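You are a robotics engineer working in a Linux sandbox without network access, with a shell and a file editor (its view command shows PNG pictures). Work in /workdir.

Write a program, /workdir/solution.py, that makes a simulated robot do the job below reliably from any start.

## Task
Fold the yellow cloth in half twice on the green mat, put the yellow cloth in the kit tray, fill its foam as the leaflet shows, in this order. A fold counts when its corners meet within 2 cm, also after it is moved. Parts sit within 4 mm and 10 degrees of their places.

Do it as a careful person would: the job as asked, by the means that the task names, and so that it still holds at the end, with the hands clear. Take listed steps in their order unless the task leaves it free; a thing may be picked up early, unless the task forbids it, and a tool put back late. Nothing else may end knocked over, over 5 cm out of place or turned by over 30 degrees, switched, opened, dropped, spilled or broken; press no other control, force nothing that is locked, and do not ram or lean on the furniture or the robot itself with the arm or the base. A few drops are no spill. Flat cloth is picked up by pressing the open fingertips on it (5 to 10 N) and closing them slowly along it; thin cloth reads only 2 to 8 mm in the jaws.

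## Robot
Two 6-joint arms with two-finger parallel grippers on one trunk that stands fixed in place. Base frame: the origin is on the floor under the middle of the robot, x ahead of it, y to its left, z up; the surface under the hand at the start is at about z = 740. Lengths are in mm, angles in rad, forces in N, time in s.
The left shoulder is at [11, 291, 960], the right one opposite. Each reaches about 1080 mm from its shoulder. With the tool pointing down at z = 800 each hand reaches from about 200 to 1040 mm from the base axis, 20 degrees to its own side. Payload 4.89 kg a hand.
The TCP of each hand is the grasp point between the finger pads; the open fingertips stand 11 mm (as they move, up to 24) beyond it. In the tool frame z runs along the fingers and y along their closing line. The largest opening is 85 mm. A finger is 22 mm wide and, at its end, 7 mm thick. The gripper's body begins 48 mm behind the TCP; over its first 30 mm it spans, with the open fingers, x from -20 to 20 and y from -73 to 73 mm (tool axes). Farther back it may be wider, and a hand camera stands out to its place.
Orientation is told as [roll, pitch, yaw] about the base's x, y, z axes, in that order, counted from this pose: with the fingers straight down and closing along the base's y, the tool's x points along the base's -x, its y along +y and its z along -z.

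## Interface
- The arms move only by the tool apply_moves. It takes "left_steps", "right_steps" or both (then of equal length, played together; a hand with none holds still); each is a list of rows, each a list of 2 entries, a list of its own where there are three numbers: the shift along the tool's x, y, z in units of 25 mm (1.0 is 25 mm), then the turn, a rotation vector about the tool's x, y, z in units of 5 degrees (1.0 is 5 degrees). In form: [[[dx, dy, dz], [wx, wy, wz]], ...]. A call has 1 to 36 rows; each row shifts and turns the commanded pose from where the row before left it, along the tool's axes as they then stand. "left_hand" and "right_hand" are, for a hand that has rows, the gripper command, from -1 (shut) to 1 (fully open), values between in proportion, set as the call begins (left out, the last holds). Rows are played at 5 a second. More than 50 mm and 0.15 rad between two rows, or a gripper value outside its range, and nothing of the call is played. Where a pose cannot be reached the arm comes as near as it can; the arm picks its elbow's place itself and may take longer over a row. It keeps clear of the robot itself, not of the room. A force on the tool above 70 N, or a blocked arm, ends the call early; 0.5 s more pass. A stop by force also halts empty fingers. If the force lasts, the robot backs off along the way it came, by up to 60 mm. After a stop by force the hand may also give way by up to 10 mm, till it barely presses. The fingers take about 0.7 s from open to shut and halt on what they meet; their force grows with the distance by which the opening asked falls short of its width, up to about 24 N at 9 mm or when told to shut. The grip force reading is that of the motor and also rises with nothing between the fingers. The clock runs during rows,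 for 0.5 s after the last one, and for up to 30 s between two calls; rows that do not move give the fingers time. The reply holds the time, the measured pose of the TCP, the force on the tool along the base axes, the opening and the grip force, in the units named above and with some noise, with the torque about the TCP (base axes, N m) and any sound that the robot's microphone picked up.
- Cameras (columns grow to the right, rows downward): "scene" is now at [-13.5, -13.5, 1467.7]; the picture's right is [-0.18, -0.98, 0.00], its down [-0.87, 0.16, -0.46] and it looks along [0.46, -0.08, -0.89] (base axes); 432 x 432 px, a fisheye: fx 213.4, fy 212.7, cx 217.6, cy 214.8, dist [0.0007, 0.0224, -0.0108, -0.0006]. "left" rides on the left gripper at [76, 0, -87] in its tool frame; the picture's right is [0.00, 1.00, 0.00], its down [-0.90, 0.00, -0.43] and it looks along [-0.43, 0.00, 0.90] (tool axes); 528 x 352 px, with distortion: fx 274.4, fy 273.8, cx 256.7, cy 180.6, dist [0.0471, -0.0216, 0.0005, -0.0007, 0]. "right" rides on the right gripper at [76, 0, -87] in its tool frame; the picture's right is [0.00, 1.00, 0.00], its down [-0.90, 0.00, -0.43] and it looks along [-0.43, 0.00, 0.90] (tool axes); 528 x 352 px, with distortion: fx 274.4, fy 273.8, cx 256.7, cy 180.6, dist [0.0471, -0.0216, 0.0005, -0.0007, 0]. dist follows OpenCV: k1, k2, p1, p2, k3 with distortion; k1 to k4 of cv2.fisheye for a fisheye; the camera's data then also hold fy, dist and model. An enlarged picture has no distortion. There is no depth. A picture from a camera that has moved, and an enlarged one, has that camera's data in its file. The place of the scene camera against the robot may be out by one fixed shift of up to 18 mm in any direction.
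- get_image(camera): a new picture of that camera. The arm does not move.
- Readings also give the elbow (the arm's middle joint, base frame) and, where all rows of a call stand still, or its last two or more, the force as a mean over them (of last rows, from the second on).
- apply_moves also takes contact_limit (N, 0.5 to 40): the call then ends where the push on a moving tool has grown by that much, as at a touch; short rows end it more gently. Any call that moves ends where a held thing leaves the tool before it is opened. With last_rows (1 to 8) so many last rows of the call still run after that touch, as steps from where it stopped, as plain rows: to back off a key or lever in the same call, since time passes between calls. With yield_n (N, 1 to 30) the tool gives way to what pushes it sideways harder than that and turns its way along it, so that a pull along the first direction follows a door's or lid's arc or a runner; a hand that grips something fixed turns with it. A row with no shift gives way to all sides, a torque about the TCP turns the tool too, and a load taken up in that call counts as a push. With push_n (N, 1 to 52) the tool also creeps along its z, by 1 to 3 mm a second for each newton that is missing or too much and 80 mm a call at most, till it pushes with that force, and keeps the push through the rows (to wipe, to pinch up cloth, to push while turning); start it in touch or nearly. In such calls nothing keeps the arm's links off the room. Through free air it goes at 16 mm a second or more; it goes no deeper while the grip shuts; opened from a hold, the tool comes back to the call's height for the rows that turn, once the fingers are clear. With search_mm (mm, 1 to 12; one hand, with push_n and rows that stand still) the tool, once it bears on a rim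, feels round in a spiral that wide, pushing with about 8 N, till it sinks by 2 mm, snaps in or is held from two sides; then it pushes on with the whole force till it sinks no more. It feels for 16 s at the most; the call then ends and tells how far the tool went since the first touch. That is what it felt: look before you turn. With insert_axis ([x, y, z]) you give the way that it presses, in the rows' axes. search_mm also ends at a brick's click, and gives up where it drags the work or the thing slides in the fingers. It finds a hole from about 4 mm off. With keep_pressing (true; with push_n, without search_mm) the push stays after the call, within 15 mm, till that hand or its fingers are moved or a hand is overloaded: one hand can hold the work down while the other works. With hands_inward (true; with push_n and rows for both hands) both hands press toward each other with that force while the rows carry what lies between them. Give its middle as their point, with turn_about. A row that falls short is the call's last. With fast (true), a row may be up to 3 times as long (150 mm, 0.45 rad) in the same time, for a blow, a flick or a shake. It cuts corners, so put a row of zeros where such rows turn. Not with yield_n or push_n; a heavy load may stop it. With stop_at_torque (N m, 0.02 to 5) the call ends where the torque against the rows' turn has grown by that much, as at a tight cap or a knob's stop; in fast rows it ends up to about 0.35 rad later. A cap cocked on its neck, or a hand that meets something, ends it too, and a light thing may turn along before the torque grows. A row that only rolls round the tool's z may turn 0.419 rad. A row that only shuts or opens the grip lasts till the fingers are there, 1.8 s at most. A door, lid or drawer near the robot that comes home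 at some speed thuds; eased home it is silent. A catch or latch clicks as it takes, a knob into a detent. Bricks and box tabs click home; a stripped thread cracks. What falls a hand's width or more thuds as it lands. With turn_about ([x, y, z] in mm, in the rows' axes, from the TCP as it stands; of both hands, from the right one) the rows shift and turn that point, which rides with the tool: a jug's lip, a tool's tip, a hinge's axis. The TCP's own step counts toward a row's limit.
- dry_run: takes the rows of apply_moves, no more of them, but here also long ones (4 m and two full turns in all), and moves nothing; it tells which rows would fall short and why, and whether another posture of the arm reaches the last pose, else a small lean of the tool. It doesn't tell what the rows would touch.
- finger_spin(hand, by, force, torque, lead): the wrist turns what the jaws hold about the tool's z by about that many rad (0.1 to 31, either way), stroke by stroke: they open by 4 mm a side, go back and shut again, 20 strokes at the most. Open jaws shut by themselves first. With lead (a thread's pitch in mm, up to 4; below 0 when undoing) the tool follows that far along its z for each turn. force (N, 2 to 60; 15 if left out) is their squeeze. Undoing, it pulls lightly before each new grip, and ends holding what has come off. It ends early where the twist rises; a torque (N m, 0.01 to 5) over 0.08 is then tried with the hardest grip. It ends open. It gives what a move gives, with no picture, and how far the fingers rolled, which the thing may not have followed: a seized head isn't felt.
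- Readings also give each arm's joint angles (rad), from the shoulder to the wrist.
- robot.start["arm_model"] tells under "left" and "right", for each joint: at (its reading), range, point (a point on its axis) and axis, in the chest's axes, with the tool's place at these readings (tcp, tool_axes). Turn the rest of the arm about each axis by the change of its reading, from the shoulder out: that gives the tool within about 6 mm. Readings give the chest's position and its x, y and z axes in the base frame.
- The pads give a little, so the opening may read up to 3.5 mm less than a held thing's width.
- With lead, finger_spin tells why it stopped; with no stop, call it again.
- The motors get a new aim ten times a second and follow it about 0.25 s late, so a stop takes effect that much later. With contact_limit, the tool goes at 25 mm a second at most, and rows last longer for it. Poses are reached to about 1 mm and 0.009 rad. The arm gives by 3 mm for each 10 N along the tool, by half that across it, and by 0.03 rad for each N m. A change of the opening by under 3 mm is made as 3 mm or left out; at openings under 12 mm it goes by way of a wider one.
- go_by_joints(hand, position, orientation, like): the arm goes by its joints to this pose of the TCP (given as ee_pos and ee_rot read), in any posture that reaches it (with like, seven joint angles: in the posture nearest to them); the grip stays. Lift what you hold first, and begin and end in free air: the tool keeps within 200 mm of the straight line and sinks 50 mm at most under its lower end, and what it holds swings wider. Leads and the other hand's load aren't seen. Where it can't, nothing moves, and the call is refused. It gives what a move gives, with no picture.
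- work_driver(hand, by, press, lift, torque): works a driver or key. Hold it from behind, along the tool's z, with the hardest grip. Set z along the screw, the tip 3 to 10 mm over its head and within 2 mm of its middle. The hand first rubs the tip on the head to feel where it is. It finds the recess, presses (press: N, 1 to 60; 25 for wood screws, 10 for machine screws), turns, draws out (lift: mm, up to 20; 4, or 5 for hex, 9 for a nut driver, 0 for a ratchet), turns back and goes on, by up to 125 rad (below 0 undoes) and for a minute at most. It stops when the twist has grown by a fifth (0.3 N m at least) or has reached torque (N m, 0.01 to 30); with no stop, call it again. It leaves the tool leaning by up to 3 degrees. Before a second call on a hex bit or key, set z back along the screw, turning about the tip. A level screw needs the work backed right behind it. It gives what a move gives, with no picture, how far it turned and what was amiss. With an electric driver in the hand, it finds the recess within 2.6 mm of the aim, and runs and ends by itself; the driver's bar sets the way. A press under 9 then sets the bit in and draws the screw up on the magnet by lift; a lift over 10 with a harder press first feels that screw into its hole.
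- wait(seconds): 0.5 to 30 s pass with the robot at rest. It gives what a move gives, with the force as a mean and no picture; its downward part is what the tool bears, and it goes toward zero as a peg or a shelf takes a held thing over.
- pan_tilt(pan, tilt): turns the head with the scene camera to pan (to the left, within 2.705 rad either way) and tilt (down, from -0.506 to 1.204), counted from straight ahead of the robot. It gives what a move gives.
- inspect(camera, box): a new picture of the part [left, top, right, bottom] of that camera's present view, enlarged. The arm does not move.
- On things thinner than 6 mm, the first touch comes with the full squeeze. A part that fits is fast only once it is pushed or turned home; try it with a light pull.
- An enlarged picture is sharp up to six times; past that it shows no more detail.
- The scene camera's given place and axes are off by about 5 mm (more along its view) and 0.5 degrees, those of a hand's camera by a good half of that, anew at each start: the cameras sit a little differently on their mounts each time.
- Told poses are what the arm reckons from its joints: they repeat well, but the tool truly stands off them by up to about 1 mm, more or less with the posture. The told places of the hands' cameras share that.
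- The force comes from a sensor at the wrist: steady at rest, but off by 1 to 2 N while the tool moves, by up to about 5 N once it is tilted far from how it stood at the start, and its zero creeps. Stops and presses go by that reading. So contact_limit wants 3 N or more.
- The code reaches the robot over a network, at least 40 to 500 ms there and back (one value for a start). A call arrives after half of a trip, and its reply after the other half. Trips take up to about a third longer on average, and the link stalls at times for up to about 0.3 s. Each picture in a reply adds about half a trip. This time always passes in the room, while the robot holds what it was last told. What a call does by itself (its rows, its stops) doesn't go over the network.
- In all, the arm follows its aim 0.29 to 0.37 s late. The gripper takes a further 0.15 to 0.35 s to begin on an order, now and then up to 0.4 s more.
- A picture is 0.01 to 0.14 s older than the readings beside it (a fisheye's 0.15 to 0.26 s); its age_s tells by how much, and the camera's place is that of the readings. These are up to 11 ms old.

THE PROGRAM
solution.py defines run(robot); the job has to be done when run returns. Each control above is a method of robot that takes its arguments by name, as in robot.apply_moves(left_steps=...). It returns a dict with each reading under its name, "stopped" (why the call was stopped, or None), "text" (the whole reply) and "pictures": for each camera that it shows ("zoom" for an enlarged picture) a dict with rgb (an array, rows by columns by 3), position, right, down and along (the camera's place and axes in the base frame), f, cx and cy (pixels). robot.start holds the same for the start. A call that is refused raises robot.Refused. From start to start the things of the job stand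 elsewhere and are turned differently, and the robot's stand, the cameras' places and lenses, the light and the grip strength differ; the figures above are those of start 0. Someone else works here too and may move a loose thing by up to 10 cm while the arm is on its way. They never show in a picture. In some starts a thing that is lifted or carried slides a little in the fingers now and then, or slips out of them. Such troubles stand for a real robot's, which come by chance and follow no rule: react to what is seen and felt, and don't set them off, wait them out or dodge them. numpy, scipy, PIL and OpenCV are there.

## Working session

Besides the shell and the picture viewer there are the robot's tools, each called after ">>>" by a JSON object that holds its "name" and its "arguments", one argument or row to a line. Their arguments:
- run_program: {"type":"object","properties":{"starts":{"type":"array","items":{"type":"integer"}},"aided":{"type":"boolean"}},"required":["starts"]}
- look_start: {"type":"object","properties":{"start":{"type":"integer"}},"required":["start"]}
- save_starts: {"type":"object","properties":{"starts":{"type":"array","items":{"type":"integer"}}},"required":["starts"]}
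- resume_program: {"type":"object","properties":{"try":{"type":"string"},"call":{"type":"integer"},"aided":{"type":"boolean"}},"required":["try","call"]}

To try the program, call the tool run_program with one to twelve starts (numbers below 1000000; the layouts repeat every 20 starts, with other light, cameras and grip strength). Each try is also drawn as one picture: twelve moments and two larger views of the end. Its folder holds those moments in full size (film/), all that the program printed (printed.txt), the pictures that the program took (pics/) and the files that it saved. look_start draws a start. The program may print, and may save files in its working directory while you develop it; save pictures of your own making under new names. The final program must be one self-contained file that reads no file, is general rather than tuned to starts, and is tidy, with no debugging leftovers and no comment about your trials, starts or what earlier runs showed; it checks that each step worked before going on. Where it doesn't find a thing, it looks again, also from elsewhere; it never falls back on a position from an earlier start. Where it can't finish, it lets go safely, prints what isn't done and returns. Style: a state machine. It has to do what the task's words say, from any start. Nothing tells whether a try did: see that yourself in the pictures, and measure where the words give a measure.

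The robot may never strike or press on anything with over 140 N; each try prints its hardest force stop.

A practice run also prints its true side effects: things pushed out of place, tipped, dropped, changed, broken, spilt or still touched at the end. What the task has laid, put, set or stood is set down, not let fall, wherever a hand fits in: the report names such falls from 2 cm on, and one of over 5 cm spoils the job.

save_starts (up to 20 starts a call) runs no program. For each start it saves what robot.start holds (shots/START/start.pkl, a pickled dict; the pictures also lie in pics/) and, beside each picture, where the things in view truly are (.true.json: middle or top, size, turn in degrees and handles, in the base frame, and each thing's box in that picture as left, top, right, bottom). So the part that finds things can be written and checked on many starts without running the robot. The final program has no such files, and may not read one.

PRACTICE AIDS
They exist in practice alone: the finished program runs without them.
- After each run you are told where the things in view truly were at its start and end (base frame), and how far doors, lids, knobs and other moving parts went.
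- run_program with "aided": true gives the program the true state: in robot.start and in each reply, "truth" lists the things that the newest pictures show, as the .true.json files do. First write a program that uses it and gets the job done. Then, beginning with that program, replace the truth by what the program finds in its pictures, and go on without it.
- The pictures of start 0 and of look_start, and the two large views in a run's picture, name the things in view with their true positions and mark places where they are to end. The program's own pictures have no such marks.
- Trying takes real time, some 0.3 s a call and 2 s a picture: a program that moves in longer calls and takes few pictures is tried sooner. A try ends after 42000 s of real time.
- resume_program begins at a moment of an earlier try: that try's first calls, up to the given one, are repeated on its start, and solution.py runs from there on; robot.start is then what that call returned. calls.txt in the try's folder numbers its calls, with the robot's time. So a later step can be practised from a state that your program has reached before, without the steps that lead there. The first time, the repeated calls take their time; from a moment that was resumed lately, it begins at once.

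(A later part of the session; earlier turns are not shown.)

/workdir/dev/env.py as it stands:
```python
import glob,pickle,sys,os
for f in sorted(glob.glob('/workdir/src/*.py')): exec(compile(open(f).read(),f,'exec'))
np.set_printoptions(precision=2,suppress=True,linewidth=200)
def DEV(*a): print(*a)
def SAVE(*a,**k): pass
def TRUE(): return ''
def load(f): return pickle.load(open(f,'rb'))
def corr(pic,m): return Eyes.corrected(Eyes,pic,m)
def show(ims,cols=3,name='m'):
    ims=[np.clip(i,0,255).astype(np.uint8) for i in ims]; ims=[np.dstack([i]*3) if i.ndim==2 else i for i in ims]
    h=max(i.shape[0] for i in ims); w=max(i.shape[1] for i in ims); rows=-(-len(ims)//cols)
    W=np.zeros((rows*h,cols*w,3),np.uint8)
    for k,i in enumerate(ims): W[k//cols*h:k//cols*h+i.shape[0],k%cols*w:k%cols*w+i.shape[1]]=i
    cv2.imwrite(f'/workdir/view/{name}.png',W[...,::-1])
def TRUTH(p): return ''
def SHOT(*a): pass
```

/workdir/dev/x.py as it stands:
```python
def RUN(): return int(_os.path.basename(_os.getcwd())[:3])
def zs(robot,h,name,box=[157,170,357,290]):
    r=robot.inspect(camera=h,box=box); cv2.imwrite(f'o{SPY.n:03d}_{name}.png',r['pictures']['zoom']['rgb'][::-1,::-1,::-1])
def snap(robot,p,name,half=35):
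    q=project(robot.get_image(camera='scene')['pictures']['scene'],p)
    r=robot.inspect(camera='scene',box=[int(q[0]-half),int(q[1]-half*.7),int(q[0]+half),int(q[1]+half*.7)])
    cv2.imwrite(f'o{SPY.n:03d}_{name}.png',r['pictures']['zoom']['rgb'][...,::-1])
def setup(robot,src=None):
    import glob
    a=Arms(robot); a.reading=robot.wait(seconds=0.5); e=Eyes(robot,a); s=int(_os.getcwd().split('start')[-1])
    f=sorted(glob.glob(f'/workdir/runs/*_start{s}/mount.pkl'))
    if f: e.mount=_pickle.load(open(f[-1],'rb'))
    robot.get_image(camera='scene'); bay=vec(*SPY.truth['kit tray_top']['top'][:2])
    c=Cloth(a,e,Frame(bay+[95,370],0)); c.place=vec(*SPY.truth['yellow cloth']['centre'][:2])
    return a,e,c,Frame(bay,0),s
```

View /workdir/view/m.png

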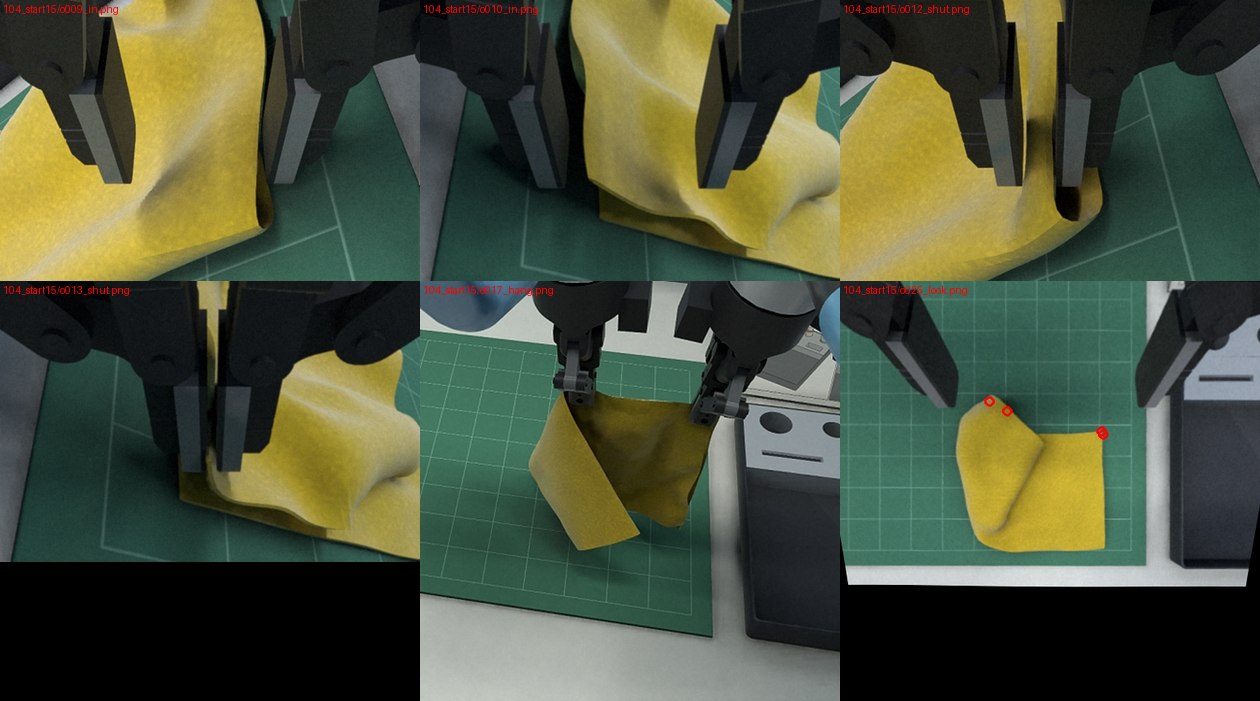

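```bash
cd /workdir && cat sim/s2.py && cat sim/x.py && cat sim/go.sh && wc -l src/*.py sim/*.py dev/*.py
```

```text
exec(open('/workdir/sim/x.py').read()); S,a,c=begin('both','A'); Z=(320,240); goal=Frame((580,30),0); half=a.tip('left')[1]-30
pair=Pair(a.tip('left')[:2],a.tip('right')[:2],yaws=(90,90))
a.follow([{'right':pair.poses(goal,5,-25)['right']}],speed=60); a.rest(['right'],1,16); a.shift(['right'],vec(10,0,40),speed=100); a.travel({'right':a.PARK['right']}); pic(-100,12,(590,-110,755),90,size=Z)
path=[{'left':(at(goal.point(10*u/np.pi,half*np.cos(u)),MAT+9+125*np.sin(u)+2*u/np.pi),leaned(tool(90-np.degrees(u)),-goal.ahead,35+25*np.sin(u)-35*(u/np.pi)**4))) for u in np.linspace(0,np.pi,13)]
a.follow(path,speed=110); pic(-100,12,(590,-110,755),90,size=Z)
a.rest(['left'],1,10); a.shift(['left'],vec(0,0,40),speed=80); c.look(); pic(-100,12,(590,-110,755),90,size=Z); pic(-130,30,size=Z); keep('turned')
exec(open('/workdir/dev/env.py').read()); exec(open('/workdir/sim/model.py').read())
SETS=dict(A={},B=dict(c=14,yld=999),C=dict(c=26,yld=35,damp=1.2e-4,hdamp=8e-8))
SETS["D"]=dict(c=32,yld=45,damp=1.2e-4,hdamp=8e-8,dt=0.00167); Arms.is_free=lambda *x:True; Arms.can_follow=lambda *x:True
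NAME=sys.argv[1]; ARG=eval('dict('+(sys.argv[2] if len(sys.argv)>2 else '')+')'); ims=[]
def DEV(*a):
    if 'pressed' not in a[0]: print(NAME,*a,flush=True)
def pic(*x,**k): ims.append(S.draw(*x,**k)); show(ims,5,NAME)
def keep(tag): pickle.dump(S.state(),open(f'/workdir/sim/{tag}_{NAME}.pkl','wb'))
def begin(tag,name=None):
    S,a,c=setup(**{**SETS[NAME[0]],**{k:v for k,v in ARG.items() if k in DEF}}); f=f'/workdir/sim/{tag}_{name or NAME[0]}.pkl'
    if tag=='once' and not os.path.exists(f): c.look(); c.fold_once(); pickle.dump(S.state(),open(f,'wb'))
    S.restore(load(f)); a.reading=S.read(); c.outline=S.outline(); c.place=centroid(c.outline); return S,a,c
def scoop(a,c,poses,way,opening=32,push=15):
    poses={h:(t+opening/2*A[:,1]*np.sign(A[2,1]),A) for h,(t,A) in poses.items()}
    a.travel({h:(t+30*UP,A) for h,(t,A) in poses.items()},opening,MAT+110); a.follow([poses],speed=100); a.shift(poses,at(push*way,0),speed=25); c.shut(list(poses))
    DEV('scoop',[a.width(h) for h in poses],TRUE())
#!/bin/bash
# go.sh script "NAME args" ... ; two at a time, then a montage
cd /workdir; s=$1; shift; export OMP_NUM_THREADS=1; f=""
for x in "$@"; do rm -f view/${x%% *}.png; done
printf '%s\n' "$@" | xargs -d '\n' -P2 -I{} bash -c 'x="{}"; python3 sim/'$s'.py $x > /tmp/${x%% *}.txt 2>&1'
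for x in "$@"; do tail -n ${T:-8} /tmp/${x%% *}.txt | cut -c1-170; [ -f view/${x%% *}.png ] && f="$f view/${x%% *}.png"; done
python3 - $f <<'P'
import sys,cv2,numpy as np
I=[cv2.imread(f) for f in sys.argv[1:]]; w=max(i.shape[1] for i in I); cv2.imwrite('view/m.png',np.vstack([np.pad(i,((0,0),(0,w-i.shape[1]),(0,0))) for i in I]))
P
   127 src/10_geometry.py
   191 src/20_motion.py
   182 src/30_eyes.py
   302 src/40_cloth.py
   158 src/45_shapes.py
   202 src/50_kit.py
     7 sim/mk.py
   166 sim/model.py
     4 sim/s1.py
     6 sim/s2.py
    10 sim/t0.py
    11 sim/t1.py
     7 sim/t2.py
    16 sim/x.py
    66 dev/c1.py
     9 dev/cal.py
    17 dev/e1.py
    10 dev/e2.py
    28 dev/e3.py
     2 dev/e4.py
    20 dev/e5.py
    16 dev/env.py
    55 dev/f1.py
    30 dev/f2.py
    15 dev/f3.py
    35 dev/f4.py
    45 dev/f5.py
    16 dev/f6.py
    21 dev/fake.py
    27 dev/g1.py
    22 dev/g2.py
    28 dev/g3.py
    17 dev/g4.py
    18 dev/ga.py
    10 dev/h1.py
     7 dev/h2.py
    10 dev/h3.py
    19 dev/h4.py
     3 dev/h5.py
     9 dev/j1.py
    15 dev/j2.py
    12 dev/k1.py
    35 dev/k2.py
    26 dev/k3.py
    29 dev/k4.py
     3 dev/k5.py
     3 dev/k6.py
     9 dev/k7.py
    28 dev/k8.py
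    61 dev/lib0.py
    46 dev/m1.py
    13 dev/m2.py
    15 dev/mont.py
    52 dev/old_body.py
   214 dev/old_core.py
    33 dev/p1.py
    16 dev/p2.py
    18 dev/r1.py
     3 dev/r2.py
    16 dev/r3.py
    26 dev/r4.py
    29 dev/r5.py
    16 dev/r6.py
    11 dev/rows.py
    27 dev/spade.py
    18 dev/t1.py
    16 dev/t_cloth.py
    15 dev/t_parts.py
    15 dev/t_vis.py
    19 dev/t_vis2.py
    15 dev/t_vis3.py
    12 dev/u1.py
    14 dev/u2.py
    13 dev/v1.py
    33 dev/vis0.py
    61 dev/wrap.py
    15 dev/x.py
  2946 total
```

```bash
cd /workdir && cat src/10_geometry.py src/20_motion.py
```

```text
"""Fold the yellow cloth twice, lay it in the kit tray and fill the tray's foam.

Lengths are in mm and angles in degrees. A pose is (tip, axes): the point between
the shut fingertips and the tool's axes, both in the base frame.
"""
from collections import Counter, namedtuple
from contextlib import suppress
from itertools import product

import cv2
import numpy as np
from scipy.optimize import least_squares
from scipy.spatial.transform import Rotation

HANDS = ("left", "right")
SIDE = {"left": 1.0, "right": -1.0}
UP = np.array([0.0, 0.0, 1.0])
TOOL_DOWN = np.diag([-1.0, 1.0, -1.0])
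FULL_OPEN = 85.0
TIP = 24.0              # shut fingertips beyond the TCP
ROW_TIME = 0.2
MAX_ROWS = 36
STILL = [[0, 0, 0], [0, 0, 0]]
STIFFNESS = 3.3         # of the arm along the tool, N/mm

TABLE = 740.0
MAT = TABLE + 4
FOAM = TABLE + 30
CLOTH = 300.0           # side of the open cloth
HOVER = TABLE + 120     # fingertips stand over everything on the table from here up
CLEAR = TABLE + 170     # and travel at this height


class StepFailed(Exception):
    """A step did not work out."""


class HoldLost(StepFailed):
    """What the fingers held has left them."""


# ---------------------------------------------------------------- geometry

def vec(*values):
    return np.array(values, float)


def at(point, z):
    return vec(point[0], point[1], z)


def norm(v):
    return float(np.linalg.norm(v))


def unit(v):
    return np.asarray(v, float) / max(norm(v), 1e-9)


def heading(degrees):
    return vec(np.cos(np.radians(degrees)), np.sin(np.radians(degrees)))


def bearing(v):
    return float(np.degrees(np.arctan2(v[1], v[0])))


def left_of(v):
    return vec(-v[1], v[0])


def wrap(angle, period=360.0):
    return (angle + period / 2) % period - period / 2


def tool(yaw=0.0, pitch=0.0):
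    """Tool axes; with no yaw the hand camera is on the robot's side of the fingers."""
    return Rotation.from_euler("yz", [pitch, yaw], degrees=True).as_matrix() @ TOOL_DOWN


def leaned(axes, toward, degrees):
    """Tool axes with the wrist leaned over in a level direction."""
    return Rotation.from_rotvec(at(left_of(unit(toward)), 0) * np.radians(degrees)).as_matrix() @ axes


def room(balls, others):
    """The least room between two sets of balls, each in rows of x, y, z, radius."""
    return (np.linalg.norm(balls[:, None, :3] - others[:, :3], axis=2) - balls[:, None, 3] - others[:, 3]).min()


class Frame:
    """A place on the table with a direction ahead."""

    def __init__(self, origin, yaw):
        self.origin, self.yaw = np.asarray(origin, float), yaw
        self.ahead, self.left = heading(yaw), heading(yaw + 90)

    def point(self, ahead, left):
        return self.origin + ahead * self.ahead + left * self.left

    def moved(self, ahead, left=0.0, turn=0.0):
        return Frame(self.point(ahead, left), self.yaw + turn)

    def local(self, points):
        return (points - self.origin) @ np.stack([self.ahead, self.left], 1)


def area(outline):
    return cv2.contourArea(outline.astype(np.float32))


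def centroid(outline):
    moments = cv2.moments(outline.astype(np.float32))
    return vec(moments["m10"], moments["m01"]) / moments["m00"]


def extreme(outline, direction):
    return outline[np.argmax(outline @ direction)]


def box(outline, yaw=0.0):
    """The smallest rectangle round an outline: its frame, turned nearest to yaw, and its size."""
    centre, _, angle = cv2.minAreaRect(outline.astype(np.float32))
    frame = Frame(centre, yaw + wrap(angle - yaw, 90))
    return frame, np.ptp(frame.local(outline), axis=0)


# ------------------------------------------------------------------ motion

def drawn_back(opening):
    """How far the fingertips stand behind their shut place."""
    return 13 * (max(opening - 12, 0) / (FULL_OPEN - 12)) ** 2.15


class Body:
    """Where the arms' links are for a pose of the tool."""

    def __init__(self, start):
        model = start["arm_model"]
        self.base = {hand: vec(*model[hand]["point"][0]) + start["chest position"] for hand in HANDS}
        point, axis, tcp = (np.array(model["left"][key]) for key in ("point", "axis", "tcp"))
        self.upper_arm = norm(np.cross(point[3] - point[1], axis[1]))
        self.forearm = norm(point[4] - point[3])
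        self.offset = abs((tcp - point[0]) @ axis[1])
        self.wrist = abs((point[6] - point[5]) @ axis[5])
        self.hand = abs((tcp - point[5]) @ axis[6]) + TIP
        self.wall = -np.inf     # y of the wall on the right, once it has been seen

    def swing(self, hand, tip, axes):
        """The direction in which the arm points."""
        out = (tip - self.hand * axes[:, 2] - self.base[hand])[:2]
        return bearing(out) + SIDE[hand] * np.degrees(np.arcsin(min(1.0, self.offset / norm(out))))

    def joints(self, hand, tip, axes):
        """The three wrist joints from the hand inward, and the elbow."""
        across = at(heading(self.swing(hand, tip, axes) + 90), 0)
        top = tip - self.hand * axes[:, 2]
        middle = top - self.wrist * unit(np.cross(axes[:, 2], across))
        inner = middle + SIDE[hand] * self.offset * across
        span = inner - self.base[hand]
        along = (self.upper_arm ** 2 - self.forearm ** 2 + span @ span) / (2 * norm(span))
        rise = np.sqrt(max(self.upper_arm ** 2 - along ** 2, 0.0))
        return top, middle, inner, self.base[hand] + along * unit(span) + rise * np.cross(unit(span), across)

    def numbers(self, hand, tip, axes):
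        """A pose as x, y, z, the yaw within the wrist's range, and the lean toward x and y."""
        lean = unit(-axes[:2, 2]) * np.degrees(np.arccos(min(1.0, -axes[2, 2])))
        yaw = bearing(-leaned(axes, lean, -norm(lean))[:2, 0])
        swing = self.swing(hand, tip, axes)
        return vec(*tip, swing + wrap(yaw - swing), *lean)

    @staticmethod
    def pose(numbers):
        return numbers[:3], leaned(tool(numbers[3]), numbers[4:], norm(numbers[4:]))

    def reaches(self, hand, tip, axes, margin=10.0):
        span = norm(self.joints(hand, tip, axes)[2] - self.base[hand])
        twist = self.numbers(hand, tip, axes)[3] - self.swing(hand, tip, axes)
        return span < self.upper_arm + self.forearm - 3 - margin and abs(twist) < 175 - margin

    def balls(self, hand, tip, axes):
        """Rows of x, y, z, radius that cover the arm from the elbow to the fingers."""
        top, middle, inner, elbow = self.joints(hand, tip, axes)
        links = [(tip - 190 * axes[:, 2], top - 20 * axes[:, 2]), (top, middle + 20 * unit(middle - top)),
                 (middle + 20 * unit(middle - inner), inner + 20 * unit(inner - middle)), (inner, elbow)]
        balls = [[*p, 56.0] for a, b in links for p in np.linspace(a, b, int(norm(b - a) / 25) + 2)]
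        for x, y, z, radius in ((0, 0, 134, 42), (70, 0, 119, 35), (0, -48, 89, 25), (0, 48, 89, 25), (0, 0, 45, 25)):
            balls.append([*(tip + axes @ vec(x, y, -z)), radius])
        return np.array(balls)

    def gap(self, poses):
        """The least room that the arms have to each other and to the wall."""
        left, right = (self.balls(hand, *poses[hand]) for hand in HANDS)
        return min(room(left, right), (right[:, 1] - right[:, 3]).min() - self.wall)


class Arms:
    """Moves given in the base frame, played as the robot's rows. A path is a list of {hand: pose}."""

    LEAST_GAP = 8.0
    PARK = {hand: (vec(520, 340 * SIDE[hand] + 50, CLEAR + 60), tool(-40 * SIDE[hand])) for hand in HANDS}

    def __init__(self, robot):
        self.robot = robot
        self.reading = robot.start
        self.body = Body(robot.start)

    def axes(self, hand):
        return Rotation.from_euler("xyz", self.reading[hand + "_ee_rot"]).as_matrix() @ TOOL_DOWN

    def tip(self, hand):
        return self.reading[hand + "_ee_pos"] + TIP * self.axes(hand)[:, 2]

    def poses(self):
        return {hand: (self.tip(hand), self.axes(hand)) for hand in HANDS}

    def width(self, hand):
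        return self.reading[hand + "_width"]

    def squeeze(self, hand):
        return self.reading[hand + "_grasp_force"]

    def force(self, hand):
        return vec(*self.reading[hand + "_contact_force"])

    def trace(self, path, speed=220.0, turn_rate=40.0, start=None):
        """Both hands' poses row by row, from where they are along a path, eased in and out."""
        stops = [start or self.poses()]
        for poses in path:
            stops.append({**stops[-1], **poses})
        numbers = np.array([[self.body.numbers(hand, *stop[hand]) for hand in HANDS] for stop in stops])
        legs = np.diff(numbers, axis=0)
        times = np.maximum(np.linalg.norm(legs[..., :3], axis=2) / speed,
                           np.linalg.norm(legs[..., 3:], axis=2) / turn_rate).max(1) + 1e-4
        count = 1
        while True:
            pace = np.minimum(1.0, 0.4 * np.minimum(np.arange(count) + 1, count - np.arange(count)))
            if pace.sum() * ROW_TIME >= times.sum():
                break
            count += 1
        marks = np.interp(np.cumsum(pace) / pace.sum() * times.sum(), [0, *np.cumsum(times)], range(len(stops)))
        trace = [stops[0]]
        for mark in marks:
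            leg = min(int(mark), len(legs) - 1)
            trace.append(dict(zip(HANDS, map(self.body.pose, numbers[leg] + (mark - leg) * legs[leg]))))
        return trace

    def is_free(self, trace):
        gaps = [self.body.gap(poses) for poses in trace]
        return min(gaps) > min(self.LEAST_GAP, gaps[0] - 3)

    def play(self, rows, opening=None, **options):
        """Play rows. A stop is told if the call asked for one, and fails the step otherwise."""
        grips = {} if opening is None else {hand + "_hand": 2 * opening / FULL_OPEN - 1 for hand in rows}
        for first in range(0, max(map(len, rows.values())), MAX_ROWS):
            steps = {hand + "_steps": rows[hand][first:first + MAX_ROWS] for hand in rows}
            self.reading = self.robot.apply_moves(**steps, **grips, **options)
            if "out of reach" in self.reading["text"]:
                raise StepFailed("a pose is out of reach")
            if self.reading["stopped"]:
                if "left the tool" in self.reading["stopped"]:
                    raise HoldLost(self.reading["stopped"])
                if not options:
                    raise StepFailed(self.reading["stopped"])
                break
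        return self.reading["stopped"]

    @staticmethod
    def row(before, after):
        (tip, axes), (new_tip, new_axes) = before, after
        shift = axes.T @ (new_tip - tip - TIP * (new_axes - axes)[:, 2])
        turn = Rotation.from_matrix(axes.T @ new_axes).as_rotvec(degrees=True)
        return [(shift / 25).tolist(), (turn / 5).tolist()]

    def follow(self, path, speed=220.0, opening=None, **options):
        trace = self.trace(path, speed)
        if not self.is_free(trace):
            raise StepFailed("the arms have no room")
        rows = {hand: [self.row(before[hand], after[hand]) for before, after in zip(trace, trace[1:])]
                for hand in HANDS if any(hand in poses for poses in path)}
        return self.play(rows, opening, **options)

    def shift(self, hands, offset, **options):
        return self.follow([{hand: (self.tip(hand) + offset, self.axes(hand)) for hand in hands}], **options)

    def rest(self, hands, rows, opening=None, **options):
        return self.play({hand: [STILL] * rows for hand in hands}, opening, **options)

    def nudge(self, offsets, opening=None):
        """Shift each hand a little and wait for steady readings."""
        rows = {hand: [[(self.axes(hand).T @ offset / 25).tolist(), [0, 0, 0]]] + [STILL] * 2 for hand, offset in offsets.items()}
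        with suppress(HoldLost):
            self.play(rows, opening)

    def can_stand(self, hand, tip, axes):
        """Whether a hand can come down to a pose while the other one is parked."""
        return (self.body.reaches(hand, at(tip, max(tip[2], CLEAR)), axes)
                and self.body.gap({**self.PARK, hand: (tip, axes)}) > self.LEAST_GAP + 4)

    def can_follow(self, path, start=None, margin=0.0):
        trace = self.trace(path, start=start)
        return self.is_free(trace) and all(self.body.reaches(hand, *poses[hand], margin) for poses in trace for hand in path[-1])

    def travel(self, goals, opening=None, height=CLEAR):
        """Up, across and down to the goals, by a wider way where the arms would meet."""
        def raised(poses, aside=0.0):
            return {hand: (at(poses[hand][0] + vec(-aside, SIDE[hand] * aside, 0), max(poses[hand][0][2], height)),
                           poses[hand][1]) for hand in goals}

        now = self.poses()
        one_first = ([{hand: pose}] for hand, pose in raised(goals).items())
        for way in ([], [raised(now, 60), raised(goals, 60)], *one_first, [self.PARK]):
            path = [raised(now), *way, raised(goals), goals]
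            if self.can_follow(path):
                break
        self.follow(path, opening=opening)
```

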